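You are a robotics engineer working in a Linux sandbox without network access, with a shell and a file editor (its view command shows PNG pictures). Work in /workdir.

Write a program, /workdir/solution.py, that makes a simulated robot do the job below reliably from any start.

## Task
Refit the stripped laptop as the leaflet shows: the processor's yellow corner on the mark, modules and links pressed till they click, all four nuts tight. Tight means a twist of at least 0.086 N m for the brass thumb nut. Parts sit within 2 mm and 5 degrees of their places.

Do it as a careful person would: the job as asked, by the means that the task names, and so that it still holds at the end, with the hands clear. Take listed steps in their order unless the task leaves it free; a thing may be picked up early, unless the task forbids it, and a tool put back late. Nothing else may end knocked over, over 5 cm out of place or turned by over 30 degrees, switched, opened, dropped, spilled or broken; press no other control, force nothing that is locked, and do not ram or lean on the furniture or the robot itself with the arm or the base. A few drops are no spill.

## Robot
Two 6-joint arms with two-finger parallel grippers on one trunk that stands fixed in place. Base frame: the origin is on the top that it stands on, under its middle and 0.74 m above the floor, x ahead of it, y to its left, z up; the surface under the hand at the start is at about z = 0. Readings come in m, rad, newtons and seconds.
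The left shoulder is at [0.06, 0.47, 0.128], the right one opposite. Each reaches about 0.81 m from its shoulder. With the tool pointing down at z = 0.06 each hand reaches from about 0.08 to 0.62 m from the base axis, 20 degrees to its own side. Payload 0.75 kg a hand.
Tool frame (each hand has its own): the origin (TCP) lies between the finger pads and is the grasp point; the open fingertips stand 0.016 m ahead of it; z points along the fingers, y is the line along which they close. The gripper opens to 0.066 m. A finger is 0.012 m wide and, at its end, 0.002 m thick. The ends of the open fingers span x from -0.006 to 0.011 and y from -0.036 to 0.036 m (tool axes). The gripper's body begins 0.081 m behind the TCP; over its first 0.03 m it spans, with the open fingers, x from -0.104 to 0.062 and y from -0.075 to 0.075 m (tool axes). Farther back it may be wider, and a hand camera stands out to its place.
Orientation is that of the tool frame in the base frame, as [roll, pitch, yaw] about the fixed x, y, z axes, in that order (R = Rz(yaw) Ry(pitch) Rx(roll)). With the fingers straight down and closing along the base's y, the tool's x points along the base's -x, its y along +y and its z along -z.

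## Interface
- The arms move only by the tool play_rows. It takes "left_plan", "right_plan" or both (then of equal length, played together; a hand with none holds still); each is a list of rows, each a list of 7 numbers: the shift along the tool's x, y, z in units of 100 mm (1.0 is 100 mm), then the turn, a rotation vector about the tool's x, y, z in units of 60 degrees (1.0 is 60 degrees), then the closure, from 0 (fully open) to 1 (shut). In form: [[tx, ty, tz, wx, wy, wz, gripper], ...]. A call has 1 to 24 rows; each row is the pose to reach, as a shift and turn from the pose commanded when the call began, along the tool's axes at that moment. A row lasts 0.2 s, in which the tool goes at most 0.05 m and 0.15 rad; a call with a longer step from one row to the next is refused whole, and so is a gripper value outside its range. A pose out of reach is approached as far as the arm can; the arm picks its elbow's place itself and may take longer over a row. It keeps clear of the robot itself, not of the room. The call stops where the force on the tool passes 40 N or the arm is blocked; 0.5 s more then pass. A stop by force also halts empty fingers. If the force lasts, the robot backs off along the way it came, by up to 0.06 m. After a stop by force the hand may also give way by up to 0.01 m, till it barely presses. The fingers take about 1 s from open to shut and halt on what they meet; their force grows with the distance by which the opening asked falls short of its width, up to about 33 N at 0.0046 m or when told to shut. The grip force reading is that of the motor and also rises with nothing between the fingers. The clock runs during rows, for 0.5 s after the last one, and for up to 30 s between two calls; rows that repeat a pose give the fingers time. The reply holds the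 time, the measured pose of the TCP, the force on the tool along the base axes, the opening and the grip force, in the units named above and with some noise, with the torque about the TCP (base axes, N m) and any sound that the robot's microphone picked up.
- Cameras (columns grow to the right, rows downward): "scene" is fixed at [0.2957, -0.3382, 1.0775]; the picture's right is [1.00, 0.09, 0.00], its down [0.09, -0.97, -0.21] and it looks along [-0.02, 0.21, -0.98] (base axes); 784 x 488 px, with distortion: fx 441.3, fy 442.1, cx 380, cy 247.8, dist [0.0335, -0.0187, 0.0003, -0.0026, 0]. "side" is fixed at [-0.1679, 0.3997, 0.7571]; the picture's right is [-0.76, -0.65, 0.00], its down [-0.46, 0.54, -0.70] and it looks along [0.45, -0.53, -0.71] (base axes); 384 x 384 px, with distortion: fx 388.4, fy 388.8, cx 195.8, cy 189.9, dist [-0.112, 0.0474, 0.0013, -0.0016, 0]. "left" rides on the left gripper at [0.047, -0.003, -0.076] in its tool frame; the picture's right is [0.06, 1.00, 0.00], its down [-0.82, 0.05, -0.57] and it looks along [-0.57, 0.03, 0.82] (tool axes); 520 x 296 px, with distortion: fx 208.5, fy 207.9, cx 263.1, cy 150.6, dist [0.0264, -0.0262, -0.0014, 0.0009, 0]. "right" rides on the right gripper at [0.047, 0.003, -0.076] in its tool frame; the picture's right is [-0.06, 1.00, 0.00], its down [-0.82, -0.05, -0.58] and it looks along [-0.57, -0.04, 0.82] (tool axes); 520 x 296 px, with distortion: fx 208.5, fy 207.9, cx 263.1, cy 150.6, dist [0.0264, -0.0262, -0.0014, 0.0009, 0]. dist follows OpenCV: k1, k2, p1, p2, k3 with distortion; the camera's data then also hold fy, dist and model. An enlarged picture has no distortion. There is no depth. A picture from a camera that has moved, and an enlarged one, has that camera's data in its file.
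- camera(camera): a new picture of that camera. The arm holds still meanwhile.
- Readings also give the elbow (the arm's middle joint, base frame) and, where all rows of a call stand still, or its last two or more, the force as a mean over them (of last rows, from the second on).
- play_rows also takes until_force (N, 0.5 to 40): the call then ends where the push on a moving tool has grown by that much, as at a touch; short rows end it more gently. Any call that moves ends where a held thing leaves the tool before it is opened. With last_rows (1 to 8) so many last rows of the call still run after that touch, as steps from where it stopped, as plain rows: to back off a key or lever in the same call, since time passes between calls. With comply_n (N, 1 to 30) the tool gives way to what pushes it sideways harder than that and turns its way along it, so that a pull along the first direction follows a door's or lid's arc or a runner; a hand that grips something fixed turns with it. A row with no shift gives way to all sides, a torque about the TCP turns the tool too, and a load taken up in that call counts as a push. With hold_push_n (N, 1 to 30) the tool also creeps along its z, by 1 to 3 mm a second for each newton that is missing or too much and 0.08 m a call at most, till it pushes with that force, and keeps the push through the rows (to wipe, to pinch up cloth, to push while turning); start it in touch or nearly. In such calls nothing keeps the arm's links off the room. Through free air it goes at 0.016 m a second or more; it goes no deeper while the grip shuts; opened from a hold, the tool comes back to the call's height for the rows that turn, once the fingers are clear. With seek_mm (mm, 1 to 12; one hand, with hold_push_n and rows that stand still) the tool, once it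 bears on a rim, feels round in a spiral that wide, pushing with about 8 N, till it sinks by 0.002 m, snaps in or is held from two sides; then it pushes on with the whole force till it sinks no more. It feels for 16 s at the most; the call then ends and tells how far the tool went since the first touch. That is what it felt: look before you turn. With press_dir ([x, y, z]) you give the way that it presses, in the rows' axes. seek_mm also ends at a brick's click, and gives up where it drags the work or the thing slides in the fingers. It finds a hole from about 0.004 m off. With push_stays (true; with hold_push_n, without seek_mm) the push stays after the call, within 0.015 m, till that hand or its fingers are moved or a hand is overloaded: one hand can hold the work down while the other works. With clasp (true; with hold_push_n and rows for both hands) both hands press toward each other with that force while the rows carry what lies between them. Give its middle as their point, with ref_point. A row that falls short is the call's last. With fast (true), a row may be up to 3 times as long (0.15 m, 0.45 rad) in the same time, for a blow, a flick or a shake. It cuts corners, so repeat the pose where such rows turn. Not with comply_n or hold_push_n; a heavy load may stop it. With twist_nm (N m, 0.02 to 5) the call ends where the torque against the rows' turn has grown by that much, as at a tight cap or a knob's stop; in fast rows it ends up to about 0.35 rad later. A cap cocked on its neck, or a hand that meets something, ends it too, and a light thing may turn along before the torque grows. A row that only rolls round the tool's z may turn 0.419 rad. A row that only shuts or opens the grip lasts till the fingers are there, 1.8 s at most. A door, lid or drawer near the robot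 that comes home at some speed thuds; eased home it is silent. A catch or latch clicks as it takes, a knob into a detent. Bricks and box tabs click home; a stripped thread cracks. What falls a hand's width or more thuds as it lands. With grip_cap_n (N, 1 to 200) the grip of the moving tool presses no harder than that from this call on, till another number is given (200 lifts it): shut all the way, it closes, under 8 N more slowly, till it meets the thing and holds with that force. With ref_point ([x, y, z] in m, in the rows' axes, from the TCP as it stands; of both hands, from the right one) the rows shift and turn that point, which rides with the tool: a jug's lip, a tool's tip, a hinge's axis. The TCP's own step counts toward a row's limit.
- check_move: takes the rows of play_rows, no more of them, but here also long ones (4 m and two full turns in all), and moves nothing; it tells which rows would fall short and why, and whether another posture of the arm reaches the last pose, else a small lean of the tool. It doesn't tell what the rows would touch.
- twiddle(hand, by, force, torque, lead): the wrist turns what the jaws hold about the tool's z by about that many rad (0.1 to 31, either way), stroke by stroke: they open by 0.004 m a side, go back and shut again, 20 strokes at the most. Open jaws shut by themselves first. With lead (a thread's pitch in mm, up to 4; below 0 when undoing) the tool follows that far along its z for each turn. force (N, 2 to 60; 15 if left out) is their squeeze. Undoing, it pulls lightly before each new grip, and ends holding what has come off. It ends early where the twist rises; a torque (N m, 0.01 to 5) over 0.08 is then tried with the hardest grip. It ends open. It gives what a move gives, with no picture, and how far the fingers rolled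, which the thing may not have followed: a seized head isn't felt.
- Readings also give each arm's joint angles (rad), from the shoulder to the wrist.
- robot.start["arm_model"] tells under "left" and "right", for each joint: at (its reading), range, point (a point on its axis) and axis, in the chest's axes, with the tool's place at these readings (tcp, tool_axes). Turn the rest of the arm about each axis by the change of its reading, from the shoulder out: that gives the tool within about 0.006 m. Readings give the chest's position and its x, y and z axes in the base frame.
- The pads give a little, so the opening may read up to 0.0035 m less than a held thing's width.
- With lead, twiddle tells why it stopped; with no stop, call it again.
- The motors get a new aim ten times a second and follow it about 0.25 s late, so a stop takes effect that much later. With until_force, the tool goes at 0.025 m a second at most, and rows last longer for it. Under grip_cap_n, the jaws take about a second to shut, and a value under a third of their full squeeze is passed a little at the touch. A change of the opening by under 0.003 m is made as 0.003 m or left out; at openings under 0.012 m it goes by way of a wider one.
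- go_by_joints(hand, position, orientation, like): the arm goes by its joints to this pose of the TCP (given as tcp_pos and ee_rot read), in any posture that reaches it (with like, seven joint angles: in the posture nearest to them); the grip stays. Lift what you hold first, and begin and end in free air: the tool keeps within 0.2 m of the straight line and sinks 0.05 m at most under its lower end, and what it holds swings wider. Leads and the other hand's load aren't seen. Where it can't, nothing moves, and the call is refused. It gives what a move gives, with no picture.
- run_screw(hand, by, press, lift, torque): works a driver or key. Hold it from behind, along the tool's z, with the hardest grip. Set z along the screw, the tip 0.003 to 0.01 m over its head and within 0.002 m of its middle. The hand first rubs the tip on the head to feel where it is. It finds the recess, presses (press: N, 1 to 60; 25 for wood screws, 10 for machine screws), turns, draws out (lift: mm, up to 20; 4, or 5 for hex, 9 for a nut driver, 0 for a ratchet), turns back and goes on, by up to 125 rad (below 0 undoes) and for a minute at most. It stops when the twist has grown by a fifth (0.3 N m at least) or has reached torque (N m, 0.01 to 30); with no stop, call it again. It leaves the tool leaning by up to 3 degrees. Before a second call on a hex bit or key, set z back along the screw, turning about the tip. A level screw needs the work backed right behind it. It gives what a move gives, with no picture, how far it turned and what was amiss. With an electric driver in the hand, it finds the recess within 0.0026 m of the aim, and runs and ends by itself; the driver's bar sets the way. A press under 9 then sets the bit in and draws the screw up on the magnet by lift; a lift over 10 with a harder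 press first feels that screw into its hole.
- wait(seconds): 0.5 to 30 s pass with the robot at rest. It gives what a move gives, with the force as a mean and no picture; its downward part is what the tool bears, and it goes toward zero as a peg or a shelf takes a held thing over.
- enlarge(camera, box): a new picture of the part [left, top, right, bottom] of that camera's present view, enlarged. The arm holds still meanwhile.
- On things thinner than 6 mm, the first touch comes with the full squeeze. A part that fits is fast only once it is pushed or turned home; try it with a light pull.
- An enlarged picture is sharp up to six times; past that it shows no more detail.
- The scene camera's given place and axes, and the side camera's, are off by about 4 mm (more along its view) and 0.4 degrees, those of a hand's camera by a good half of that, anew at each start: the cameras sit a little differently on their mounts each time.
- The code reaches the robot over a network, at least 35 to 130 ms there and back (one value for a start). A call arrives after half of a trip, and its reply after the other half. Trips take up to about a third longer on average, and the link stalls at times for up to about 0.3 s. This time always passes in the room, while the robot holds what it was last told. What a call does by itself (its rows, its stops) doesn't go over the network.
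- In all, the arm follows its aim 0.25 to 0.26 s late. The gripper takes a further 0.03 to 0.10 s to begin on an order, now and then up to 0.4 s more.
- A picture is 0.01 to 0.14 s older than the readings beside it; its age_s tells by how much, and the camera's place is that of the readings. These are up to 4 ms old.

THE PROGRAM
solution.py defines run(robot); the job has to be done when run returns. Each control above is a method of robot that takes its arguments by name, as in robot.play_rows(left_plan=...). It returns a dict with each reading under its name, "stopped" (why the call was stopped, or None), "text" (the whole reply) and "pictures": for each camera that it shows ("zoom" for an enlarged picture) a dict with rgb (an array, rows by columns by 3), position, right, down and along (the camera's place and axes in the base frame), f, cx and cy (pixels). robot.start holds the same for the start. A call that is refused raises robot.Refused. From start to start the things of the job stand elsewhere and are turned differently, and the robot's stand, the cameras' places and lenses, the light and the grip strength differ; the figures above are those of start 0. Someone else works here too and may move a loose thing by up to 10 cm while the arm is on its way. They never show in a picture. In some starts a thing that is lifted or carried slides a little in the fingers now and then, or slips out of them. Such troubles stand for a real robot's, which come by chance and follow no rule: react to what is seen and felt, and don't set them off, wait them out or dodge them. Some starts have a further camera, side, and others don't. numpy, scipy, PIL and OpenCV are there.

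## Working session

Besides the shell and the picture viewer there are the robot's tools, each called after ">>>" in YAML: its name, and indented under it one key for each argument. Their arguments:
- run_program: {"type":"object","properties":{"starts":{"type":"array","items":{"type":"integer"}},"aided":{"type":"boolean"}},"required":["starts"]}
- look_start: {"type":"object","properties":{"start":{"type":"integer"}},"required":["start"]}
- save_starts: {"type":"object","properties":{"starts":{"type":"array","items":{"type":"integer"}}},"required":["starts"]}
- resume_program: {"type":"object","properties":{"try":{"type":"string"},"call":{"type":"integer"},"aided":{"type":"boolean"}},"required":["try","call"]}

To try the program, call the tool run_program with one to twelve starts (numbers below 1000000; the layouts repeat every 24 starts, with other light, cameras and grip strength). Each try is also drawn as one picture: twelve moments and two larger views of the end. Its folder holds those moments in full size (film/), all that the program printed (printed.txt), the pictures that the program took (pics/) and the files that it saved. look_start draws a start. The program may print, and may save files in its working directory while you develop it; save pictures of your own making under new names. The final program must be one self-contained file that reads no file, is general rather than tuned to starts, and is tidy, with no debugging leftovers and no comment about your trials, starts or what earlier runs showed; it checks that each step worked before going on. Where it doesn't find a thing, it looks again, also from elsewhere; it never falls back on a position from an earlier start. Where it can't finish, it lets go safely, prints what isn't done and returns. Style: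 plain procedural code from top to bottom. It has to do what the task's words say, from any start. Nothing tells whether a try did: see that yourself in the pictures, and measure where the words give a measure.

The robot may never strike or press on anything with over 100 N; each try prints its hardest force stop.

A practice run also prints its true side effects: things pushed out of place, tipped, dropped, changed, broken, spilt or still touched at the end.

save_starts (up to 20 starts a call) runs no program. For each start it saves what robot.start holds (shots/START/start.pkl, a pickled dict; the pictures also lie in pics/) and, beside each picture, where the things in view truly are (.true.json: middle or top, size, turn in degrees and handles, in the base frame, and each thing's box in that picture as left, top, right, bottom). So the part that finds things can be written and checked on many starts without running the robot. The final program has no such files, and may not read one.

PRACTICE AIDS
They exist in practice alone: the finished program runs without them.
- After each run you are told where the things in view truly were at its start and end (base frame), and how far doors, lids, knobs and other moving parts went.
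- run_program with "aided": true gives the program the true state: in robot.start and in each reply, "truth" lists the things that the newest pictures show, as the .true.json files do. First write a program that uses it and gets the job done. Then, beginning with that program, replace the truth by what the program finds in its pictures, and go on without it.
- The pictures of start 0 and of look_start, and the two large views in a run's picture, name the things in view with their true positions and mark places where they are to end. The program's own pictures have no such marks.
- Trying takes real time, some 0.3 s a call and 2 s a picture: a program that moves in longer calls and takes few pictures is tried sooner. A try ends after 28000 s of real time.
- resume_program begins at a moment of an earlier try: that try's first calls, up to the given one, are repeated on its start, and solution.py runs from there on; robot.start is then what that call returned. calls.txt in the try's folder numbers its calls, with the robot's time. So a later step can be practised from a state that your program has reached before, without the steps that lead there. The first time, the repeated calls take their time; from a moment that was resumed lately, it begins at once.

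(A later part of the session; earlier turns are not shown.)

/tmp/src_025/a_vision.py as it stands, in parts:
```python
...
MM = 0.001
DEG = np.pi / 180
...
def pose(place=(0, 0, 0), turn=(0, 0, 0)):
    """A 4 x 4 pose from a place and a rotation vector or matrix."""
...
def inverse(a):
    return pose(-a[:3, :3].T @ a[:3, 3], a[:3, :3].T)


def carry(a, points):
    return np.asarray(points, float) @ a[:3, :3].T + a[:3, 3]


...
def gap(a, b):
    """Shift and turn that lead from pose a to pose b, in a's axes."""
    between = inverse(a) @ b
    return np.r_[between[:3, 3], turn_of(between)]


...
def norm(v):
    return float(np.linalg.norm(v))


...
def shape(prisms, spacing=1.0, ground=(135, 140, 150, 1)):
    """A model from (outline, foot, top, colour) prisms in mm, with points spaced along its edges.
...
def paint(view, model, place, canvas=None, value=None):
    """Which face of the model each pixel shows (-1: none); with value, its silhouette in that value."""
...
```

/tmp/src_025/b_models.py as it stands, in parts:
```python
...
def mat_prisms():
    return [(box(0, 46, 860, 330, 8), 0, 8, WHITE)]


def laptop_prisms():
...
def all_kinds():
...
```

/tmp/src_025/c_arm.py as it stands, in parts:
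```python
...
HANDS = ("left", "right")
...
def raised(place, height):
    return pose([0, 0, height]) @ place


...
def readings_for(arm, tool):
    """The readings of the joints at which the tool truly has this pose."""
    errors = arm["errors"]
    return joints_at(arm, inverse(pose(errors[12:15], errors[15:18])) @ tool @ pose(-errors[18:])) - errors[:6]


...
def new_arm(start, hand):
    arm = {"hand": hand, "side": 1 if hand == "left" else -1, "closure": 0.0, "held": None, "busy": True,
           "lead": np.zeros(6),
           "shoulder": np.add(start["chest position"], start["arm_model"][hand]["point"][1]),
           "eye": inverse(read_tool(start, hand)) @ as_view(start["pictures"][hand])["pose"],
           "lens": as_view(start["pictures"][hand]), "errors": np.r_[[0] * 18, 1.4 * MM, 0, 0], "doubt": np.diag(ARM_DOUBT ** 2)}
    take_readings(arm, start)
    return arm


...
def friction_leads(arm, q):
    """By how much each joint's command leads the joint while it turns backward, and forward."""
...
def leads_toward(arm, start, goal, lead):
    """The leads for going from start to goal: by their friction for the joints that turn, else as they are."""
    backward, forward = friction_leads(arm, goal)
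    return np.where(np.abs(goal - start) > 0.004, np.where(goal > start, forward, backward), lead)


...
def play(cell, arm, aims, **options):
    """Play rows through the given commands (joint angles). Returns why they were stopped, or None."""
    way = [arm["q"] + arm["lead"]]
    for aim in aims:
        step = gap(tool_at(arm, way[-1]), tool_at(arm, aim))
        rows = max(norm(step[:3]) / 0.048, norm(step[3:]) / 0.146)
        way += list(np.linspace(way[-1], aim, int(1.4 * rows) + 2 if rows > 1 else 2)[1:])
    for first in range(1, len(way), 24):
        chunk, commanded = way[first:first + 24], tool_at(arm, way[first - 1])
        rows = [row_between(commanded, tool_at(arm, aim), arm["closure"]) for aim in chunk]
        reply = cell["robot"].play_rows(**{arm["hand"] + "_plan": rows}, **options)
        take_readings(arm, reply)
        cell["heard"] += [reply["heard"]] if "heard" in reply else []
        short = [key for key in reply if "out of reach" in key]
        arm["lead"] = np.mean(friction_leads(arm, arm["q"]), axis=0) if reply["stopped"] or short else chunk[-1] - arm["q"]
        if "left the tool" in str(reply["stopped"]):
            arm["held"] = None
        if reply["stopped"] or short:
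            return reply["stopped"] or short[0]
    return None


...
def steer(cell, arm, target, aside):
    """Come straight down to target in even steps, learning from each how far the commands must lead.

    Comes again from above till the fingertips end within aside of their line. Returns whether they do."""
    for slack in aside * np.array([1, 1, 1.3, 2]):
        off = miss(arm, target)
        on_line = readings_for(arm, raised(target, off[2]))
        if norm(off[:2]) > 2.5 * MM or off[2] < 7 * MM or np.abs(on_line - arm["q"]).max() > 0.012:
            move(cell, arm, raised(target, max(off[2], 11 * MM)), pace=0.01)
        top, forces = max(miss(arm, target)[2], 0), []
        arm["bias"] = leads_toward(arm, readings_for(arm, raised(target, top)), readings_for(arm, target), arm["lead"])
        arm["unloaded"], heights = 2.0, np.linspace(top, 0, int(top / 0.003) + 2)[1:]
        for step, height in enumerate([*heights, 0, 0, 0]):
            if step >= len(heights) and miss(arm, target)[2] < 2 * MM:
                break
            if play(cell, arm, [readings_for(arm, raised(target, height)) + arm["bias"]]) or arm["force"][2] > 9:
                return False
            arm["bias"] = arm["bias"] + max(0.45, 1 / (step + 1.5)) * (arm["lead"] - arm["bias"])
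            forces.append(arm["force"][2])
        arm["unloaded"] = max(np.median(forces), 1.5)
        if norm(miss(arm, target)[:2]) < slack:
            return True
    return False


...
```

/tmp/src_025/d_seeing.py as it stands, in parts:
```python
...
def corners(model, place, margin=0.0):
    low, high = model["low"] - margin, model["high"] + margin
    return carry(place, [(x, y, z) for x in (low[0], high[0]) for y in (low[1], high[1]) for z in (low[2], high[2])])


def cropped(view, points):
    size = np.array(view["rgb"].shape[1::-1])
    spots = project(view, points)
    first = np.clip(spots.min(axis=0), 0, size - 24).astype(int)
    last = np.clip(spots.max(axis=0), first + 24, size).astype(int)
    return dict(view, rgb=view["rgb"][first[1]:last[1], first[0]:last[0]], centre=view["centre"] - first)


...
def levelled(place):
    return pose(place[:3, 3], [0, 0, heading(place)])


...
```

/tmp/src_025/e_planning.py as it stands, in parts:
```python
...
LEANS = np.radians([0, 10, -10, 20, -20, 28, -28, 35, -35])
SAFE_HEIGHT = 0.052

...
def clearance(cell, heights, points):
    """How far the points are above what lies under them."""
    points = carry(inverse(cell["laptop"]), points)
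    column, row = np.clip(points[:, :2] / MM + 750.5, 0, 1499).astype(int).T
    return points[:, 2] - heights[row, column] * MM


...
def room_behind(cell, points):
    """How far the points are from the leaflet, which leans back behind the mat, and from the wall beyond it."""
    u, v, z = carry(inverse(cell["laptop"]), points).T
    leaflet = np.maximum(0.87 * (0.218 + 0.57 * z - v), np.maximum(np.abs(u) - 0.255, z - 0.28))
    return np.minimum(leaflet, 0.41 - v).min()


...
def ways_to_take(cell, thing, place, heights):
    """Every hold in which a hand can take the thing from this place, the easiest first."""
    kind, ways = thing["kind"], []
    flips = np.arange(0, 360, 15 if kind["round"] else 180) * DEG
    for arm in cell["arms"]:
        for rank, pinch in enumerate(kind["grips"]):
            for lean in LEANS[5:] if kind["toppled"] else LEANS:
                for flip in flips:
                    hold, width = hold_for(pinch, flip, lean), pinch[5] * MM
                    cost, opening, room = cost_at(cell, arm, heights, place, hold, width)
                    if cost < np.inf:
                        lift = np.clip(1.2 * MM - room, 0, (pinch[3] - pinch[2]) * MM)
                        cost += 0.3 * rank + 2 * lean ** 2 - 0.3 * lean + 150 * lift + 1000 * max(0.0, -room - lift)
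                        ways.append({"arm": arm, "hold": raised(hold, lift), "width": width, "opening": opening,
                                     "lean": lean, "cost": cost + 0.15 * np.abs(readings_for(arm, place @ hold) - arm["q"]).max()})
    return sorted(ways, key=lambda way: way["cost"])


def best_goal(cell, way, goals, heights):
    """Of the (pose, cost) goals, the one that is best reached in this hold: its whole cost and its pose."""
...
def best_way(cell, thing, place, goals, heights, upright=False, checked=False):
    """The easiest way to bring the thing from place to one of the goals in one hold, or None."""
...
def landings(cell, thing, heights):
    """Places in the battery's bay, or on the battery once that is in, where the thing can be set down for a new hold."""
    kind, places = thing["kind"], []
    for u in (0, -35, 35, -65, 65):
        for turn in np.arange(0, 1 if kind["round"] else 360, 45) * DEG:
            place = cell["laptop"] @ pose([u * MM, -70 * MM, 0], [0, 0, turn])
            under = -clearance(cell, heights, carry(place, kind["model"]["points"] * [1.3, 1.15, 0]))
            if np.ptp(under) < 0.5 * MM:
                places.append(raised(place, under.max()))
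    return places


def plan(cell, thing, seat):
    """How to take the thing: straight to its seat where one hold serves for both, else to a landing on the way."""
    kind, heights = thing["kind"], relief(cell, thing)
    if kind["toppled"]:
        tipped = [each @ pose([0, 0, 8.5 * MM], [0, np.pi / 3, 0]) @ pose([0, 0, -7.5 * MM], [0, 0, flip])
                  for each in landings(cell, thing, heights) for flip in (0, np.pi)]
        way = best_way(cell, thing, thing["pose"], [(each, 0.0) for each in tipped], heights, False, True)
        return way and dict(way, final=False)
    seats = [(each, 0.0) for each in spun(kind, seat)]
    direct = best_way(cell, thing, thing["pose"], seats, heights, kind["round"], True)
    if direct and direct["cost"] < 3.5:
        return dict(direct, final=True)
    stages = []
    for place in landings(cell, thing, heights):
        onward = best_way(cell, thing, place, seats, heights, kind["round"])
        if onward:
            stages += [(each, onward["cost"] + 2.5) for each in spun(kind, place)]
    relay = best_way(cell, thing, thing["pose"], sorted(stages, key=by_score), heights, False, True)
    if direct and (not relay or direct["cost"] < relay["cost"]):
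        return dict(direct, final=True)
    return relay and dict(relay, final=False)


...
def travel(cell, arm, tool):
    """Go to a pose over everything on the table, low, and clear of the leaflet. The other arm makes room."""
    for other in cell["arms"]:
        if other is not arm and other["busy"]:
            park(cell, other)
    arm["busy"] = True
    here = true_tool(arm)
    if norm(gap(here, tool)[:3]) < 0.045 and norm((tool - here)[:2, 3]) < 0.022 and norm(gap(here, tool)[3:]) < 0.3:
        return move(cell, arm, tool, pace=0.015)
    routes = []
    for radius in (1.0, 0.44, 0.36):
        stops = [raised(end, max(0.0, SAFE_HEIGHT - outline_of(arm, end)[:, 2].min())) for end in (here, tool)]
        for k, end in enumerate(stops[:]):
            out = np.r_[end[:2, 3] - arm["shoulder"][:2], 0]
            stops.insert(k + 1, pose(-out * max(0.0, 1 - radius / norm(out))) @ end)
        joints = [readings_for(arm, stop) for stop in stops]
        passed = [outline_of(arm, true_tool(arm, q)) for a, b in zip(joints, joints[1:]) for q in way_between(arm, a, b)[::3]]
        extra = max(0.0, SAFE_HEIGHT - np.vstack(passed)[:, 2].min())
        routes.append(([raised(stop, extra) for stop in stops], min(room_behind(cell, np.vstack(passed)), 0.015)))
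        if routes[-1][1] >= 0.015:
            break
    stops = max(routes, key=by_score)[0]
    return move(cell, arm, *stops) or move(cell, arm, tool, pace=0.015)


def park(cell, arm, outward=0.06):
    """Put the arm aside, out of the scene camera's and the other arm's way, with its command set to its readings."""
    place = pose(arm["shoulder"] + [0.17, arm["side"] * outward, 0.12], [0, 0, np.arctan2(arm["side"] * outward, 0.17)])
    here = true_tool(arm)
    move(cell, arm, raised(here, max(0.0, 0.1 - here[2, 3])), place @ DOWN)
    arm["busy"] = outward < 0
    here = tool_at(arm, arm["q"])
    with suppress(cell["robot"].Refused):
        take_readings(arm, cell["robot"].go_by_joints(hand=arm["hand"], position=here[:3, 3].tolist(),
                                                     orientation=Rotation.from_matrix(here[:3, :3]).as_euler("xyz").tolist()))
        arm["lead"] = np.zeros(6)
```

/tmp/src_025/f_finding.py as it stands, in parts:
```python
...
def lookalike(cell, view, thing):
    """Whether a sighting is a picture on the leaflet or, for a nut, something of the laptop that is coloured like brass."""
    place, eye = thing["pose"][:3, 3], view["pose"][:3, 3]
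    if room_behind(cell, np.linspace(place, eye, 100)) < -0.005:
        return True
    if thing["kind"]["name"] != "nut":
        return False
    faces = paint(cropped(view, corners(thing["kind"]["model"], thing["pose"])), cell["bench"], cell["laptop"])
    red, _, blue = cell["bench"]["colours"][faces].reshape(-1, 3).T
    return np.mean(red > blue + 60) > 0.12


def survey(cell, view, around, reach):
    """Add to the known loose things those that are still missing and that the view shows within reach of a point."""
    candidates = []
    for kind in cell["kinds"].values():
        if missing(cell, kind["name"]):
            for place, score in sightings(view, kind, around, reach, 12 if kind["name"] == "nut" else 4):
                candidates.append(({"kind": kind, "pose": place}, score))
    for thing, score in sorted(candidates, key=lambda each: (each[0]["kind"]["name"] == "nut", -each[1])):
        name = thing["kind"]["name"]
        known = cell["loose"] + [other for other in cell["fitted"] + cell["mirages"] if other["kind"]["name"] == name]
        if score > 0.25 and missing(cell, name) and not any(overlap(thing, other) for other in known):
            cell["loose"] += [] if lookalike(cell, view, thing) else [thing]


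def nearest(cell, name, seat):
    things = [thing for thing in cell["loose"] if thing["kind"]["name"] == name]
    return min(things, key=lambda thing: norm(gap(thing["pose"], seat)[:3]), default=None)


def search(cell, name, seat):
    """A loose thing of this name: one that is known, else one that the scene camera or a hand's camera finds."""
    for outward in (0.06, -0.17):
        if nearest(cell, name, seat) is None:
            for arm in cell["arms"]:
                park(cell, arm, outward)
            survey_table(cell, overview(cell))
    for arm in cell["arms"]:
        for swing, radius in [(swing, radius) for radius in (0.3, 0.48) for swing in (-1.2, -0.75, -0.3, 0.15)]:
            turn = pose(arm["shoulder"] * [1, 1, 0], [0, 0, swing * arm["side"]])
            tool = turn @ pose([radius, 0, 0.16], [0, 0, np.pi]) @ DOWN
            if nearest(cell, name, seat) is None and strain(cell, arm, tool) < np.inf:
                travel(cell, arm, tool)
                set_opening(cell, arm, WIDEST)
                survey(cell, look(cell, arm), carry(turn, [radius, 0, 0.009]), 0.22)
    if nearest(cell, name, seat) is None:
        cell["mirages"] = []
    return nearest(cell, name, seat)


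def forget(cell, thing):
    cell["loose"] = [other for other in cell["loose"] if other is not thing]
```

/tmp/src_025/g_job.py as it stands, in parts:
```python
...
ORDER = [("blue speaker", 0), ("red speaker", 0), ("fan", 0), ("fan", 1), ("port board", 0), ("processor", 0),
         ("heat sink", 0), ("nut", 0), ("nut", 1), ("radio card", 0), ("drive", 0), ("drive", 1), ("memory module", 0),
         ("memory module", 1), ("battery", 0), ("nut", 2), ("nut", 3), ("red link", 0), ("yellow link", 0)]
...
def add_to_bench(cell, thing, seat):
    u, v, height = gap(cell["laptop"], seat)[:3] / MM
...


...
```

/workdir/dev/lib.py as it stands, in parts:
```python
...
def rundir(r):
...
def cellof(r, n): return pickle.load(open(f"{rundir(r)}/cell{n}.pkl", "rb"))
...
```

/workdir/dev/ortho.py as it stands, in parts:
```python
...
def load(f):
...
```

```bash
cd /workdir; cat dev/t21.py; cat dev/par.py; nproc; grep -B8 -A3 "robot's body" runs/0*/log.txt | grep -v "^--" | cut -c1-230 | sed -n 1,14p; grep -l "robot's body" runs/*/log.txt
```

```text
# offline planning over all layouts with the true places
from lib import *
import time
K=all_kinds();NAME={'blue marked speaker':'blue speaker','red marked speaker':'red speaker','blower fan':'fan','purple port board':'port board','copper heat sink':'heat sink','solid state drive':'drive','flat battery':'battery','brass thumb nut':'nut'}
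import lib;lib.can_reach=lambda *a:True
ORDER=[('blue speaker',0),('red speaker',0),('fan',0),('fan',1),('port board',0),('processor',0),('heat sink',0),('nut',0),('nut',1),('radio card',0),('drive',0),('drive',1),('memory module',0),('memory module',1),('battery',0),('nut',2),('nut',3),('red link',0),('yellow link',0)]
def mkcell(st):
    start=pickle.load(open(f'/workdir/shots/{st}/start.pkl','rb'));truth={}
    for f in glob.glob(f'/workdir/shots/{st}/pics/*.true.json'):
        for t in json.load(open(f))['things']: truth[tuple(t['centre'])]=t
    sh={0:-.1,10:-.1,16:-.1,6:-.05,7:-.05,8:-.05,23:-.05,21:.05}.get(st,0)
    cell=dict(laptop=pose([.305,-.041+sh,0],[0,0,-np.pi/2]),mat=shape(mat_prisms(),50),bench=shape(laptop_prisms(),2),rests=[],loose=[],arms=[new_arm(start,h) for h in HANDS])
    for t in truth.values():
        n=NAME.get(t['name'],t['name']);m=K[n]['model'];T=pose(t['centre'],[0,0,t['yaw']*DEG])@pose(-(m['low']+m['high'])/2)
        if t['tilt']>45: continue
        T[2,3]=max(T[2,3],t['foot_top_z'][1]-m['high'][2]) 
        cell['loose'].append(dict(kind=K[n],name=n,pose=T))
    return cell
if __name__=='__main__':
  for st in map(int,sys.argv[1:]):
    cell=mkcell(st);t0=time.time();out=[];P=laptop_prisms()
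    for n,k in ORDER:
        u,v,z=K[n]['seats'][k];seat=cell['laptop']@pose(np.array([u,v,z])*MM)
        c=[t for t in cell['loose'] if t['name']==n]
        if c:
            th=min(c,key=lambda t:norm(t['pose'][:3,3]-seat[:3,3]));s=n.split()[0][:4]+n.split()[-1][0]+':'
            for leg in range(3):
                w=plan(cell,th,seat)
                if not w: s+='NONE';break
                s+=f"{w['arm']['hand'][0].upper()}{np.degrees(w['lean']):.0f}({w['cost']:.1f})";th['pose']=w['goal']
                if w['final']: break
            out.append(s);cell['loose']=[t for t in cell['loose'] if t is not th]
        if n=='nut': z=28.7
        P=P+[(o+[u,v],a+z,b+z,c) for o,a,b,c in K[n]['prisms']];cell['bench']=shape(P,2)
    print(st,f'{time.time()-t0:.0f}s',*out,flush=True)
# parametric models for measuring
import sys;sys.path.insert(0,'/workdir/src')
from a_vision import *
import json,os
VAL=json.load(open('/workdir/dev/val.json')) if os.path.exists('/workdir/dev/val.json') else {}
USED=[]
def P(n,x):
    if n not in USED: USED.append(n)
    return VAL.setdefault(n,float(x))
FLOOR=(115,116,124);PAD=(62,64,70);PCB=(38,82,62);WHITE=(195,190,186);BLACK=(28,28,32);RIM=(55,56,60);RED=(175,48,48);YELLOW=(200,165,40);GOLD=(170,130,60,1);STEEL=(165,165,175,1);CHIP=(85,85,88)
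def guides(u,v,w,d,z0,z1):
    out=[];a,b=P('g_len',4),P('g_th',2)
    for su in(-1,1):
        for sv in(-1,1):
            o=np.array([(-a,0),(0,0),(0,-a),(b,-a),(b,b),(-a,b)])*[su,sv]+[u+su*w/2,v+sv*d/2]
            out.append((o if su*sv>0 else o[::-1],z0,z1,BLACK))
    return out
def laptop():
    zf=16.0;zp=P('zp',14);zs=P('zs',18);zr=P('zr',18);zg=P('zg',20)
    W,D=P('W',332),P('D',228);t=P('rim',3)
    o=box(0,0,W,D,P('Rc',10));i=box(0,0,W-2*t,D-2*t,P('Ri',7))
    M=[(box(0,0,W-2*t,D-2*t,P('Ri',7)),zf,zf,FLOOR),(np.r_[o,o[:1],i[:1],i[::-1]],P('zfoot',8),zr,RIM)]
    for s in(-1,1):
        M+=[(disc(s*120,P('fan_v',68.4),P('fan_r',27)),zf+.1,zf+.1,PAD),(box(s*P('spk_u',139),P('spk_v',-75),P('spk_w',34),P('spk_d',58),3),zf+.1,zf+.1,PAD)]
        M+=[(disc(s*P('hs_u',33.5),P('hs_v',49),P('hs_r',4)),zp,P('hs_z',19),STEEL),(disc(s*P('bs_u',102.8),P('bs_v',-69),P('bs_r',4)),zf,P('bs_z',20),STEEL)]
        for n,u in(('a',55),('b',67)): M.append((box(s*P('ch_u'+n,u),P('ch_v',45.5),P('ch_w',8),P('ch_w',8),1),zp,P('ch_z',17),CHIP))
    a,b,c,d,e,f,g,h=P('p_u1',85),P('p_v1',111),P('p_v2',32),P('p_u2',97),P('p_v3',-30),P('p_u3',-11.5),P('p_v4',-37.4),P('p_u4',-162)
    M.append(([(a,b),(-a,b),(-a,c),(h,c),(h,g),(f,g),(f,e),(d,e),(d,c),(a,c)],zf,zp,PCB))
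    for n,u,v,w,dd,z0 in[('cpu',0,64.3,38.4,38.4,zp),('m1',-40.6,12.6,69,30.6,zp),('m2',40.6,12.6,69,30.6,zp),('d1',-120.2,16.4,79,22.6,zp),('d2',-120.2,-22,79,22.6,zp),('rad',122,-30,30.6,22.6,zf)]:
        u,v,w,dd,z=P(n+'_u',u),P(n+'_v',v),P(n+'_w',w),P(n+'_d',dd),P(n+'_z',18)
        M.append((box(u,v,w,dd),z0,z,WHITE));M+=guides(u,v,w,dd,z0,z+P('g_up',2))
    M.append((box(P('red_u',0),P('red_v',-22),P('red_w',22.6),P('red_d',12.6)),zp,P('red_z',18),RED))
    M.append((box(P('yel_u',90.4),P('yel_v',11.6),P('yel_w',12.4),P('yel_d',14.6)),zp,P('yel_z',18),YELLOW))
    for s in(-1,1):
        M.append((box(P('red_u',0)+s*(P('red_w',0)+1.6)/2,P('red_v',0),1.6,P('red_d',0)),zp,P('red_z',0)+P('lg_up',2),BLACK))
        M.append((box(P('yel_u',0),P('yel_v',0)+s*(P('yel_d',0)+1.6)/2,P('yel_w',0),1.6),zp,P('yel_z',0)+P('lg_up',2),BLACK))
    return M
def overlay(view,model,T,covers=(),sc=2):
    im=cv2.resize(view['rgb'].clip(0,255).astype('u1'),None,fx=sc,fy=sc,interpolation=cv2.INTER_CUBIC)
    m=edge_matches(view,model,T,covers,3)
    if m is None: return im
    off,w,_=edge_terms(m,T,0.8)
    for p,ww,w0 in zip(m['spot'],w,m['weight']):
        cv2.circle(im,tuple(int(x) for x in ((p+.5)*sc-.5)*16),16,(0,255,0) if ww>0.4*w0 else (255,0,255),-1,cv2.LINE_AA,4)
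    return im
DARK=(58,60,62);BRASS=(170,130,50,1);ANY=(110,110,110,1);LABEL=(205,205,205);GREEN=(38,90,62)
def ear(u,v,r,rh,z0,z1,c): return [(disc(u,v,r),z0,z1,c),(disc(u,v,rh),z1+.01,z1+.01,ANY)]
def fan():
    r=P('F_r',28);t=P('F_t',31);M=[(np.r_[[(r,t),(-r,t)],disc(0,0,r,None,180,360)],0,12,(125,125,135,1))]
    M+=[(disc(0,0,P('F_ri',20)),12.01,12.01,(25,25,27))]
    for s in(-1,1): M+=ear(s*P('F_eu',27),P('F_ev',-22),P('F_er',5.2),P('F_eh',2),0,P('F_ez',3),(42,42,45))
    return M
def speaker(s=1,c=(190,60,52)):
    M=[(box(0,0,P('S_w',34),P('S_d',58),P('S_c',3)),0,P('S_z',11.5),DARK)];z=P('S_z',0)
    M+=[(box(0,P('S_bv',26.5),P('S_bw',26.5),P('S_bd',2.8)),z+.02,z+.02,c),(disc(0,P('S_v',-11.3),P('S_r1',14.6)),z+.02,z+.02,(85,87,82)),(disc(0,P('S_v',0),P('S_r2',11.5)),z+.04,z+.04,(35,35,38,1)),(disc(0,P('S_ov',16),P('S_oa',12.5),P('S_ob',8.7)),z+.02,z+.02,(35,35,38,1))]
    for n,u,v in(('a',8,33.5),('b',-21.5,-25)): M+=ear(s*P('S_u'+n,u),P('S_v'+n,v),P('S_er',4.7),P('S_eh',2),0,P('S_ez',3),c)
    return M
def bspeaker(): return speaker(-1,(50,115,180))
def port():
    z=P('O_z',3);M=[(box(0,0,P('O_w',58),P('O_d',34),1.5),0,z,(85,48,135)),(box(P('O_yu',-23.5),0,P('O_yw',9.5),P('O_yd',14)),z,P('O_yz',5.6),YELLOW)]
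    for s in(-1,1): M.append((box(P('O_su',19.5),s*P('O_sv',9),P('O_sw',19),P('O_sd',14)),z,P('O_sz',10),(135,135,145,1)))
    for n,u,v in(('a',14,21),('b',-18,-21)): M+=ear(P('O_u'+n,u),P('O_v'+n,v),P('O_er',5),P('O_eh',2),0,P('O_ez',3),BRASS)
    return M
def cpu():
    w=P('C_w',37.5);z=P('C_z',1.5);l=P('C_l',30);t=P('C_t',5)
    a,b=P('C_a',-18),P('C_b',7.5);c,d=P('C_c',-14),P('C_d',7)
    return [(box(0,0,w,w),0,z,GREEN),(box(0,0,l,l,2.5),z,t,(135,135,145,1)),([(a,a),(a+b,a),(a,a+b)],z+.02,z+.02,YELLOW),([(c,c),(c+d,c),(c,c+d)],t+.02,t+.02,YELLOW)]
def memory():
    z=P('M_z',1.5);t=P('M_t',5);B=(42,80,150)
    return [(box(0,0,P('M_w',68),P('M_d',30)),0,z,B),(box(0,P('M_gv',12.8),P('M_gw',63),P('M_gd',3.4)),z+.02,z+.02,(130,120,110,1)),(box(0,P('M_sv',-2),P('M_sw',66),P('M_sd',24),.5),z,t,B),(box(0,P('M_lv',-2),P('M_lw',46),P('M_ld',11)),t+.02,t+.02,LABEL)]
def drive():
    z=P('D_z',1.5);t=P('D_t',8);O=(160,92,35)
    return [(box(0,0,P('D_w',78),P('D_d',22)),0,z,(38,38,40)),(box(P('D_gu',36.5),0,P('D_gw',3.4),P('D_gd',19)),z+.02,z+.02,(130,105,55,1)),(box(P('D_su',-2.5),0,P('D_sw',70),P('D_sd',22)),z,t,O),(box(P('D_lu',-2.5),0,P('D_lw',44),P('D_ld',7.4)),P('D_lz',8.05),P('D_lz',0),LABEL)]
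def radio():
    z=P('R_z',1.5);t=P('R_t',5)
    return [(box(0,0,P('R_w',30),P('R_d',22)),0,z,GREEN),(box(P('R_gu',12.8),0,P('R_gw',3.4),P('R_gd',19)),z+.02,z+.02,(130,120,70,1)),(box(P('R_su',-2.5),0,P('R_sw',24),P('R_sd',21),1.2),z,t,LABEL),(box(P('R_qu',-2.5),P('R_qv',-3.7),P('R_q',8),P('R_q',8)),t+.02,t+.02,(100,100,100))]
def sink():
    CU=(135,72,38);z=P('H_z',3);v=P('H_bv',5);M=[(box(0,0,P('H_w',44),P('H_w',44),3),0,z,CU),(box(0,v,P('H_bw',44),P('H_bd',19),2),z,P('H_bz',14),(40,41,44))]
    a,b,top,w=P('H_a',33),P('H_b',105),P('H_pv',42),P('H_pw',8.4)
    u=np.r_[22,np.linspace(a,b,13),P('H_e',146)];t=np.clip((u-a)/(b-a),0,1);c=v+(top-v)*t*t*(3-2*t);sl=(top-v)*6*t*(1-t)/(b-a);n=np.c_[-sl,1+0*sl]/np.hypot(sl,1)[:,None]*w/2;C=np.c_[u,c]
    o=np.r_[C-n,(C+n)[::-1]]
    for s in(-1,1):
        M.append((o if s>0 else (o*[-1,1])[::-1],P('H_pz0',3.5),P('H_pz',7),CU))
        M.append((box(s*25,P('H_ev',-16),6,P('H_ad',8)),P('H_ez',2)-1.9,P('H_ez',2)-.01,STEEL))
        M+=ear(s*P('H_eu',33),P('H_ev',-16),P('H_er',6.4),P('H_eh',2.4),P('H_ez',2)-1.9,P('H_ez',2),STEEL)
    return M
def battery():
    t=P('B_t',13);M=[(box(0,0,P('B_w',188),P('B_d',54),P('B_c',2)),0,t,(52,52,55)),(box(0,0,P('B_lw',158),P('B_ld',44)),t+.02,t+.02,(175,175,172)),(box(0,P('B_rv',31.5),P('B_rw',22),P('B_rd',9)),0,P('B_rz',5.6),RED)]
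    for s in(-1,1):
        M+=ear(s*P('B_eu',101),0,P('B_er',6.5),P('B_eh',2.5),P('B_ez',12)-2.4,P('B_ez',12),(52,52,55))
    return M
def letter_o(u,v,r,w,z,ink,c): return [(disc(u,v,r),z+.02,z+.02,ink),(disc(u,v,r-w),z+.04,z+.04,c)]
def rlink(): return [(box(0,0,P('L_w',22),P('L_d',25),P('L_c',1.5)),0,8,RED)]+letter_o(0,P('L_o',-4.4),P('L_or',1.85),P('L_ow',.7),8,(225,215,215),RED)
def ylink(): return [(box(0,0,P('Y_w',28),P('Y_d',14),P('Y_c',1.5)),0,8,YELLOW)]+letter_o(P('Y_o',-4.4),0,P('Y_or',2.25),P('Y_ow',.85),8,(60,55,35),YELLOW)
def nut(): return [(disc(0,0,P('N_r',7.4)),0,P('N_z',9),(190,150,50,1)),(disc(0,0,P('N_h',2.3)),P('N_z',9)+.02,P('N_z',9)+.02,(50,45,35))]
PARTS={'blower fan':fan,'blue marked speaker':bspeaker,'red marked speaker':speaker,'processor':cpu,'copper heat sink':sink,'purple port board':port,'flat battery':battery,'memory module':memory,'solid state drive':drive,'radio card':radio,'yellow link':ylink,'red link':rlink,'brass thumb nut':nut}
2
runs/022_start2/log.txt- 190    242    match fan [119.3 66.2 17.1 h-0.1 t0.4] s0.82 d [-0.7  0.2  0.1][-0.1 -0.4 -0.1] d038_fan
runs/022_start2/log.txt- 190    242    match fan [119.3 66.2 17.1 h-0.1 t0.4] s0.82 d [ 0.2 -0.2 -0.2][-0.3 -0.5  0. ] d039_fan
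runs/022_start2/log.txt- 190    242   inspect -> True
runs/022_start2/log.txt- 190    242  RESULT fan 1 True [119.3 66.2 17.1 h-0.1 t0.4] truth [ 373. -160.   23.] z[0.017, 0.029] yaw -90.0 tilt 0
runs/022_start2/log.txt- 190    242  ===== port board 0
runs/022_start2/log.txt- 192    244   park left
runs/022_start2/log.txt- 194    248   park right
runs/022_start2/log.txt- 203    248   survey 0s d040_survey
runs/022_start2/log.txt: 204    253      REPLY play_rows None {'left hand out of reach, approached as far as the arm can': "row 7 (row 7: the arm would meet the robot's body; short by 0.02 m and 0.105 rad)"}
runs/022_start2/log.txt- 205    254   park left
runs/022_start2/log.txt: 206    256      REPLY play_rows stopped in row 7 (right hand): the force on the tool passed its limit at 45 N (the readings are from after the stop); the commanded pose is now the measured one {'right hand
runs/022_start2/log.txt- 207    256   park right
runs/022_start2/log.txt- 216    256   survey 0s d041_survey
runs/022_start2/log.txt- 218    261   park left
runs/022_start2/log.txt
runs/022_start5/log.txt
runs/025_start0/log.txt
runs/025_start5/log.txt
runs/025_start6/log.txt
```

```bash
cd /workdir; cat dev/t20p.py | head -40; cat > dev/t21.py <<'E'
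exec(open("/workdir/dev/lib.py").read())
import json
K=all_kinds();NAME={'blue marked speaker':'blue speaker','red marked speaker':'red speaker','blower fan':'fan','purple port board':'port board','copper heat sink':'heat sink','solid state drive':'drive','flat battery':'battery','brass thumb nut':'nut'}
can_reach=lambda *a:True
def mkcell(st):
    start=pickle.load(open(f'/workdir/shots/{st}/start.pkl','rb'));truth={}
    for f in glob.glob(f'/workdir/shots/{st}/pics/*.true.json'):
        for t in json.load(open(f))['things']: truth[tuple(t['centre'])]=t
    sh={0:-.1,10:-.1,16:-.1,6:-.05,7:-.05,8:-.05,23:-.05,21:.05}.get(st,0)
    cell=dict(laptop=pose([.305,-.041+sh,0],[0,0,-np.pi/2]),mat=shape(mat_prisms(),50),prisms=laptop_prisms(),bench=shape(laptop_prisms(),2),rests=[],loose=[],fitted=[],kinds=K,arms=[new_arm(start,h) for h in HANDS])
    for t in truth.values():
        n=NAME.get(t['name'],t['name']);m=K[n]['model'];T=pose(t['centre'],[0,0,t['yaw']*DEG])@pose(-(m['low']+m['high'])/2)
        if t['tilt']>45: n="toppled nut"; T=pose([*t['centre'][:2],0],[0,0,0.02]); cell['loose'].append(dict(kind=K[n],pose=T)); continue
        T[2,3]=max(T[2,3],t['foot_top_z'][1]-m['high'][2]) 
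        cell['loose'].append(dict(kind=K[n],pose=T))
    return cell
if __name__=='__main__':
  for st in map(int,sys.argv[1:]):
    cell=mkcell(st);t0=time.time();out=[]
    for n,k in ORDER:
        u,v,z=K[n]['seats'][k];seat=cell['laptop']@pose(np.array([u,v,z])*MM)
        th=nearest(cell,n,seat)
        if th:
            s=n.split()[0][:4]+n.split()[-1][0]+':'
            for leg in range(3):
                w=plan(cell,th,seat)
                if not w: s+='NONE';break
                s+=f"{w['arm']['hand'][0].upper()}{np.degrees(w['lean']):.0f}({w['cost']:.1f})"
                if w['final']: break
                th.update(pose=w['goal']); th.update(w.get('after',{}))
            if len(s)>18 or 'NONE' in s or w['cost']>2: out.append(s)
            forget(cell,th)
        if n=='nut': seat[2,3]=0.0298
        add_to_bench(cell,dict(kind=K[n]),seat)
    print(st,f'{time.time()-t0:.0f}s',*out,flush=True)
E
(python dev/t21.py 4 21 15 10 13 & python dev/t21.py 7 11 12 16 17; wait)
```

```text
from lib import *
import time
K=all_kinds();m=shape(laptop_prisms(),2.0)
for st,sh in((8,-.05),):
    V=[as_view(load(f)) for f in sorted(glob.glob(f'/workdir/runs/008_start{st}/sc*.pkl'))]
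    L=pose([.305,-.041+sh,0],[0,0,-np.pi/2]);F,s,_=fit(V,m,L,[.01,.01,.005,.01,.01,.01],.012)
    lens=as_view(pickle.load(open(f'/workdir/shots/{st}/start.pkl','rb'))['pictures']['scene']);size=np.array([784,488]);times=3
    whole=dict(lens,f=lens['f']*3,centre=(lens['centre']+.5)*3-.5,rgb=np.zeros((488*3,784*3,3),'f4'),pose=L@inverse(F)@lens['pose'])
    for v in V:
        v=shrunk(v,2);sc=whole['f']/v['f'];cv2.warpAffine(v['rgb'],np.c_[sc*np.eye(2),whole['centre']-sc*v['centre']],tuple(size*3),whole['rgb'],cv2.INTER_LINEAR,cv2.BORDER_TRANSPARENT)
    truth={}
    for f in glob.glob(f'/workdir/shots/{st}/pics/*.true.json'):
        for t in json.load(open(f))['things']: truth[tuple(t['centre'])]=t
    for name,k in K.items():
        t=time.time();S=sightings(whole,k,[.32,-.041+sh,.008],(.32,.53),len(k['seats'])+1);out=[]
        for T,sc in sorted(S,key=lambda x:-x[1]):
            c=carry(T,(k['model']['low']+k['model']['high'])/2);tr=min(truth.values(),key=lambda t:norm(c-t['centre']));d=norm(c-tr['centre'])
            out.append(f"{sc:.2f}"+(f"[{tr['name'][-7:]} {d*1e3:.0f}mm y{(np.degrees(heading(T))-tr['yaw']+180)%360-180:.0f} t{np.degrees(tilt_of(T)):.0f}/{tr['tilt']}]" if d<.02 else f"({c[0]:.2f},{c[1]:.2f})"))
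        print(st,name,f'{time.time()-t:.1f}s',*out)
4 13s reds:R35(3.9)R0(0.1) nutn:L10(2.7)R0(0.1)
7 13s reds:R35(3.5)R0(0.1) nutn:L28(3.1)R0(0.1) radic:L10(2.8)R10(0.1)
21 11s blues:L35(4.9)L10(0.2)
11 10s blues:L35(3.9)L10(0.7) nutn:L28(3.0)R0(0.1)
12 8s reds:R35(2.0) nutn:L10(2.7)R0(0.1)
15 12s blues:L35(2.4) nutn:L10(2.7)R0(0.1)
16 8s nutn:L28(3.0)R0(0.1) radic:R35(2.6)
10 7s nutn:R28(3.0)R0(0.1) radic:R35(2.6)
17 11s blues:L35(2.1) nutn:L10(2.8)R0(0.2)
13 12s nutn:L10(2.9)R0(0.2)
```

```bash
cd /workdir; cat > /tmp/ed.py <<'E'
def sub(path, a, b):
    s = open(path).read()
    assert s.count(a) == 1, (path, s.count(a), a[:60])
    open(path, "w").write(s.replace(a, b))
E
cat > /tmp/e.py <<'E'
exec(open("/tmp/ed.py").read())
C="src/c_arm.py"; P="src/e_planning.py"; F="src/f_finding.py"; G="src/g_job.py"
sub(C, '''"busy": True,
           "lead": np.zeros(6),''', '''"busy": True,
           "lead": np.zeros(6), "adrift": False,''')
sub(C, '''        arm["lead"] = np.mean(friction_leads(arm, arm["q"]), axis=0) if reply["stopped"] or short else chunk[-1] - arm["q"]
        if "left the tool" in str(reply["stopped"]):
            arm["held"] = None
        if reply["stopped"] or short:
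            return reply["stopped"] or short[0]
''', '''        arm["lead"] = chunk[-1] - arm["q"]
        if "left the tool" in str(reply["stopped"]):
            arm["held"] = None
        if reply["stopped"] or short:
            arm.update(lead=np.mean(friction_leads(arm, arm["q"]), axis=0), adrift=True)
            return reply["stopped"] or short[0]
''')
sub(C, '''    for slack in aside * np.array([1, 1, 1.3, 2]):
''', '''    for attempt, slack in enumerate(aside * np.array([1, 1, 1.3, 2])):
''')
sub(C, '''        arm["bias"] = leads_toward(arm, readings_for(arm, raised(target, top)), readings_for(arm, target), arm["lead"])
''', '''        if not attempt:
            arm["bias"] = leads_toward(arm, readings_for(arm, raised(target, top)), readings_for(arm, target), arm["lead"])
''')
sub(P, '''    """How far the points are from the leaflet, which leans back behind the mat, and from the wall beyond it."""''',
 '''    """How far the points are from the leaflet, which leans back behind the mat, and from the walls round the table."""''')
sub(P, "return np.minimum(leaflet, 0.41 - v).min()", "return min(leaflet.min(), 0.41 - v.max(), 0.62 - u.max())")
sub(P, '''        if other is not arm and other["busy"]:''', '''        if other["adrift"] if other is arm else other["busy"]:''')
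sub(P, "def park(cell, arm, outward=0.06):", "def park(cell, arm, outward=PARKS[0]):")
sub(P, "SAFE_HEIGHT = 0.052", "SAFE_HEIGHT, PARKS = 0.052, (0.02, -0.17)")
sub(P, '''        arm["lead"] = np.zeros(6)''', '''        arm.update(lead=np.zeros(6), adrift=False)''')
sub(F, "for outward in (0.06, -0.17):", "for outward in PARKS:")
sub(G, "for outward in (0.06, -0.17):", "for outward in PARKS:")
sub(P, '''    if kind["toppled"]:
        tipped = [each @ pose([0, 0, 8.5 * MM], [0, np.pi / 3, 0]) @ pose([0, 0, -7.5 * MM], [0, 0, flip])
                  for each in landings(cell, thing, heights) for flip in (0, np.pi)]
        way = best_way(cell, thing, thing["pose"], [(each, 0.0) for each in tipped], heights, False, True)
        return way and dict(way, final=False)
''', '''    if kind["toppled"] or thing.get("upside down"):
        return plan_tipping(cell, thing, heights)
''')
sub(P, '''def plan(cell, thing, seat):''', '''def head_of(cell, thing):
    """Where a nut's head points. One that is found on its side is taken to have tipped off the mat's nearest edge."""
    if not thing["kind"]["toppled"]:
        return -thing["pose"][:3, 2]
    on_mat = gap(cell["laptop"], thing["pose"])[:3] - (cell["mat"]["high"] + cell["mat"]["low"]) / 2
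    outward = cell["laptop"][:3, :2] @ (on_mat / (cell["mat"]["high"] - cell["mat"]["low"]))[:2] ** 5
    return thing["pose"][:3, 0] * np.copysign(1, thing["pose"][:3, 0] @ thing.get("head", outward))


def plan_tipping(cell, thing, heights):
    """How to tip a nut by leaning the hand: from its side onto its foot, or from its head onto its side."""
    toppled, place, best = thing["kind"]["toppled"], levelled(thing["pose"]), {"cost": np.inf}
    middle, angle = (7.5 * MM, 60 * DEG) if toppled else (4.5 * MM, 70 * DEG)
    head, spots = place[:3, :3].T @ head_of(cell, thing), landings(cell, thing, heights)
    for way in ways_to_take(cell, thing, place, heights):
        tipped = pose([0, 0, 8.6 * MM], -np.sign(way["lean"]) * angle * way["hold"][:3, 1]) @ pose([0, 0, -middle])
        if way["cost"] < best["cost"] and abs(way["lean"]) > 0.45 * angle and (tipped[2, :3] @ head > 0 or not toppled):
            cost, goal = best_goal(cell, way, [(each @ tipped, 0.0) for each in spots], heights)
            if way["cost"] + cost < best["cost"] and can_reach(cell, way["arm"], place @ way["hold"]):
                best = dict(way, cost=way["cost"] + cost, goal=goal, final=False)
                lying = goal[:3, :3] @ head
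                best["after"] = {"kind": cell["kinds"]["nut" if toppled else "toppled nut"], "head": lying, "upside down": False,
                                 "pose": pose((goal @ inverse(tipped))[:3, 3], [0, 0, np.arctan2(lying[1], lying[0])])}
    return best if best["cost"] < np.inf else None


def plan(cell, thing, seat):''')
sub(P, '''            for lean in LEANS[5:] if kind["toppled"] else LEANS:''', '''            for lean in LEANS:''')
sub(P, '''        for turn in np.arange(0, 1 if kind["round"] else 360, 45) * DEG:
            place = cell["laptop"] @ pose([u * MM, -70 * MM, 0], [0, 0, turn])
            under = -clearance(cell, heights, carry(place, kind["model"]["points"] * [1.3, 1.15, 0]))
            if np.ptp(under) < 0.5 * MM:
                places.append(raised(place, under.max()))
''', '''        for turn in np.arange(0, 1 if kind["round"] and not thing.get("upside down") else 360, 45) * DEG:
            place = cell["laptop"] @ pose([u * MM, -70 * MM, 0], [0, 0, turn])
            under = -clearance(cell, heights, carry(place, kind["model"]["points"] * [1.3, 1.15, 0]))
            if np.ptp(under) < 0.5 * MM:
                places.append(raised(place, under.max()))
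''')
sub(F, '''    """Whether a sighting is a picture on the leaflet or, for a nut, something of the laptop that is coloured like brass."""''',
'''    """Whether a sighting is a picture on the leaflet or, for a nut, some known thing that is coloured like brass."""''')
sub(F, '''    faces = paint(cropped(view, corners(thing["kind"]["model"], thing["pose"])), cell["bench"], cell["laptop"])
    red, _, blue = cell["bench"]["colours"][faces].reshape(-1, 3).T
    return np.mean(red > blue + 60) > 0.12
''', '''    patch = cropped(view, corners(thing["kind"]["model"], thing["pose"]))
    known = [(cell["bench"], cell["laptop"])] + [(other["kind"]["model"], other["pose"]) for other in cell["loose"]]
    return any(np.mean(model["colours"][paint(patch, model, at)] @ [1, 0, -1] > 60) > 0.12 for model, at in known)
''')
sub(F, '''key=lambda each: (each[0]["kind"]["name"] == "nut", -each[1])):
        name = thing["kind"]["name"]
        known = cell["loose"] + [other for other in cell["fitted"] + cell["mirages"] if other["kind"]["name"] == name]
''', '''key=lambda each: (each[0]["kind"]["round"] + 2 * each[0]["kind"]["toppled"], -each[1])):
        name = thing["kind"]["name"]
        known = cell["loose"] + [other for other in cell["mirages"] if other["kind"]["name"] == name]
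        known += [other for other in cell["fitted"] if other["kind"]["name"].split()[-1] == name.split()[-1]]
''')
E
python /tmp/e.py; cat > dev/t53.py <<'E'
exec(open("/workdir/dev/t21.py").read().split("if __name__")[0])
for r in sys.argv[1:]:
    cell=cellof(r,sorted(int(f.split("cell")[1][:-4]) for f in glob.glob(rundir(r)+"/cell*.pkl"))[0])
    n=int(sorted(glob.glob(rundir(r)+"/d*survey.pkl"))[0].split("/d")[-1][:3]); v=ld(r,n)["view"]
    st=int(r.split(":")[1])%24; ref=mkcell(st)
    cell["kinds"]=K; cell["loose"]=[]; cell["mirages"]=[]; cell["fitted"]=[]
    SC={}; s0=sightings
    def sightings(*a):
        out=s0(*a)
        for p,s in out: SC[p.tobytes()]=s
        return out
    t=time.time(); survey(cell,v,carry(cell["laptop"], [0, 0.015, 0.009]), (0.32, 0.53)); sightings=s0; out=[]
    for t in cell["loose"]:
        L=inverse(cell["laptop"])@t["pose"]; d=min([norm((inverse(ref["laptop"])@o["pose"]-L)[:2,3]) for o in ref["loose"] if o["kind"]["name"]==t["kind"]["name"]]+[9])
        out.append(("T" if t["kind"]["toppled"] else "")+t["kind"]["name"][:4]+f"{SC[t['pose'].tobytes()]:.2f}"+(f"!!({L[0,3]/MM:.0f},{L[1,3]/MM:.0f})" if d>0.02 else ""))
    print(r,len(out),*out,flush=True)
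E
(python dev/t53.py 25:4 25:8 25:9 25:2 25:0 23:22 23:7 & python dev/t53.py 25:1 25:5 25:6 24:14 24:3 23:12; wait)
```

```text
25:1 19 batt0.88 driv0.84 blue0.83 radi0.82 fan0.82 red 0.81 driv0.81 memo0.81 fan0.79 proc0.79 memo0.74 port0.74 heat0.73 yell0.70 red 0.64 nut0.81!!(-83,-171) nut0.80!!(9,-243) nut0.77!!(155,-152) nut0.72
25:4 18 radi0.81 fan0.79 fan0.75 memo0.64 memo0.62 batt0.61 heat0.60 port0.59 yell0.57 driv0.53 blue0.45 driv0.37 proc0.33!!(41,16) red 0.32!!(538,117) nut0.59!!(205,-146) nut0.58!!(51,-200) nut0.58!!(-165,-243) nut0.48
25:5 18 fan0.86 memo0.81 memo0.81 batt0.81 driv0.77 radi0.76 red 0.73 red 0.73 heat0.71 blue0.71 proc0.71 port0.71 driv0.69 yell0.54 nut0.66 nut0.65!!(77,-202) nut0.64!!(-8,-175) nut0.52!!(-290,-108)
25:8 19 memo0.83 memo0.81 batt0.75 proc0.74 radi0.73 fan0.71 yell0.70 port0.70 fan0.67 heat0.64 blue0.63 red 0.59 driv0.59 driv0.56 red 0.37 nut0.68 nut0.66!!(-76,-180) nut0.63!!(16,-183) nut0.62!!(77,-173)
25:6 19 batt0.87 radi0.84 memo0.82 fan0.81 fan0.80 red 0.79 red 0.75 blue0.75 driv0.75 heat0.73 yell0.73 port0.72 driv0.72 memo0.71 proc0.71 nut0.81!!(241,-147) nut0.77!!(200,-218) nut0.77!!(-109,-200) nut0.71
25:9 19 fan0.80 memo0.80 red 0.78 memo0.75 batt0.72 radi0.72 blue0.72 yell0.72 red 0.70 heat0.69 port0.65 driv0.64 fan0.63 proc0.60 driv0.59 nut0.65!!(-251,-108) nut0.63!!(100,-241) nut0.46!!(212,-1) Tnut0.62
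24:14 19 batt0.90 red 0.86 blue0.84 memo0.83 fan0.82 radi0.82 memo0.80 yell0.78 driv0.77 driv0.74 port0.73 heat0.72 red 0.64 proc0.62 fan0.54 nut0.78 nut0.78!!(-338,-118) nut0.73!!(241,-204) nut0.73!!(-19,-206)
25:2 19 batt0.86 red 0.85 red 0.82 fan0.82 radi0.82 memo0.81 blue0.80 driv0.76 memo0.76 heat0.75 port0.72 proc0.72 fan0.70 driv0.70 yell0.65 nut0.76!!(-130,-235) nut0.76!!(46,-178) nut0.74!!(275,-103) Tnut0.64
24:3 19 fan0.86 batt0.86 fan0.84 radi0.82 port0.78 proc0.75 memo0.75 driv0.74 blue0.74 driv0.73 yell0.72 heat0.71 memo0.71 red 0.68 red 0.65 nut0.75!!(29,-258) nut0.72!!(99,-223) nut0.71 nut0.68!!(-303,-228)
25:0 19 memo0.85 batt0.83 driv0.80 driv0.79 proc0.76 memo0.76 red 0.74 red 0.73 fan0.72 fan0.71 port0.71 blue0.70 radi0.68 heat0.66 yell0.56 nut0.57 nut0.54!!(-33,-207) nut0.47!!(62,-204) nut0.46!!(115,-214)
23:12 19 fan0.84 fan0.82 batt0.81 radi0.80 port0.78 driv0.76 driv0.76 blue0.76 proc0.76 heat0.72 yell0.72 memo0.69 red 0.67 memo0.67 red 0.66 nut0.79!!(5,-208) nut0.78!!(231,-29) nut0.76 nut0.71!!(-269,-32)
23:22 19 batt0.88 memo0.85 radi0.84 fan0.82 blue0.80 memo0.79 fan0.78 red 0.77 red 0.77 heat0.75 driv0.75 port0.74 yell0.72 driv0.72 proc0.71 nut0.82!!(149,-211) nut0.81!!(-288,-229) nut0.64 Tnut0.66!!(199,-128)
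23:7 19 blue0.86 batt0.84 fan0.81 fan0.78 yell0.77 heat0.76 driv0.76 red 0.76 radi0.76 red 0.75 port0.74 driv0.72 proc0.72 memo0.70 memo0.68 nut0.80 nut0.78!!(18,-168) nut0.76!!(164,-166) nut0.74!!(-310,-104)
```

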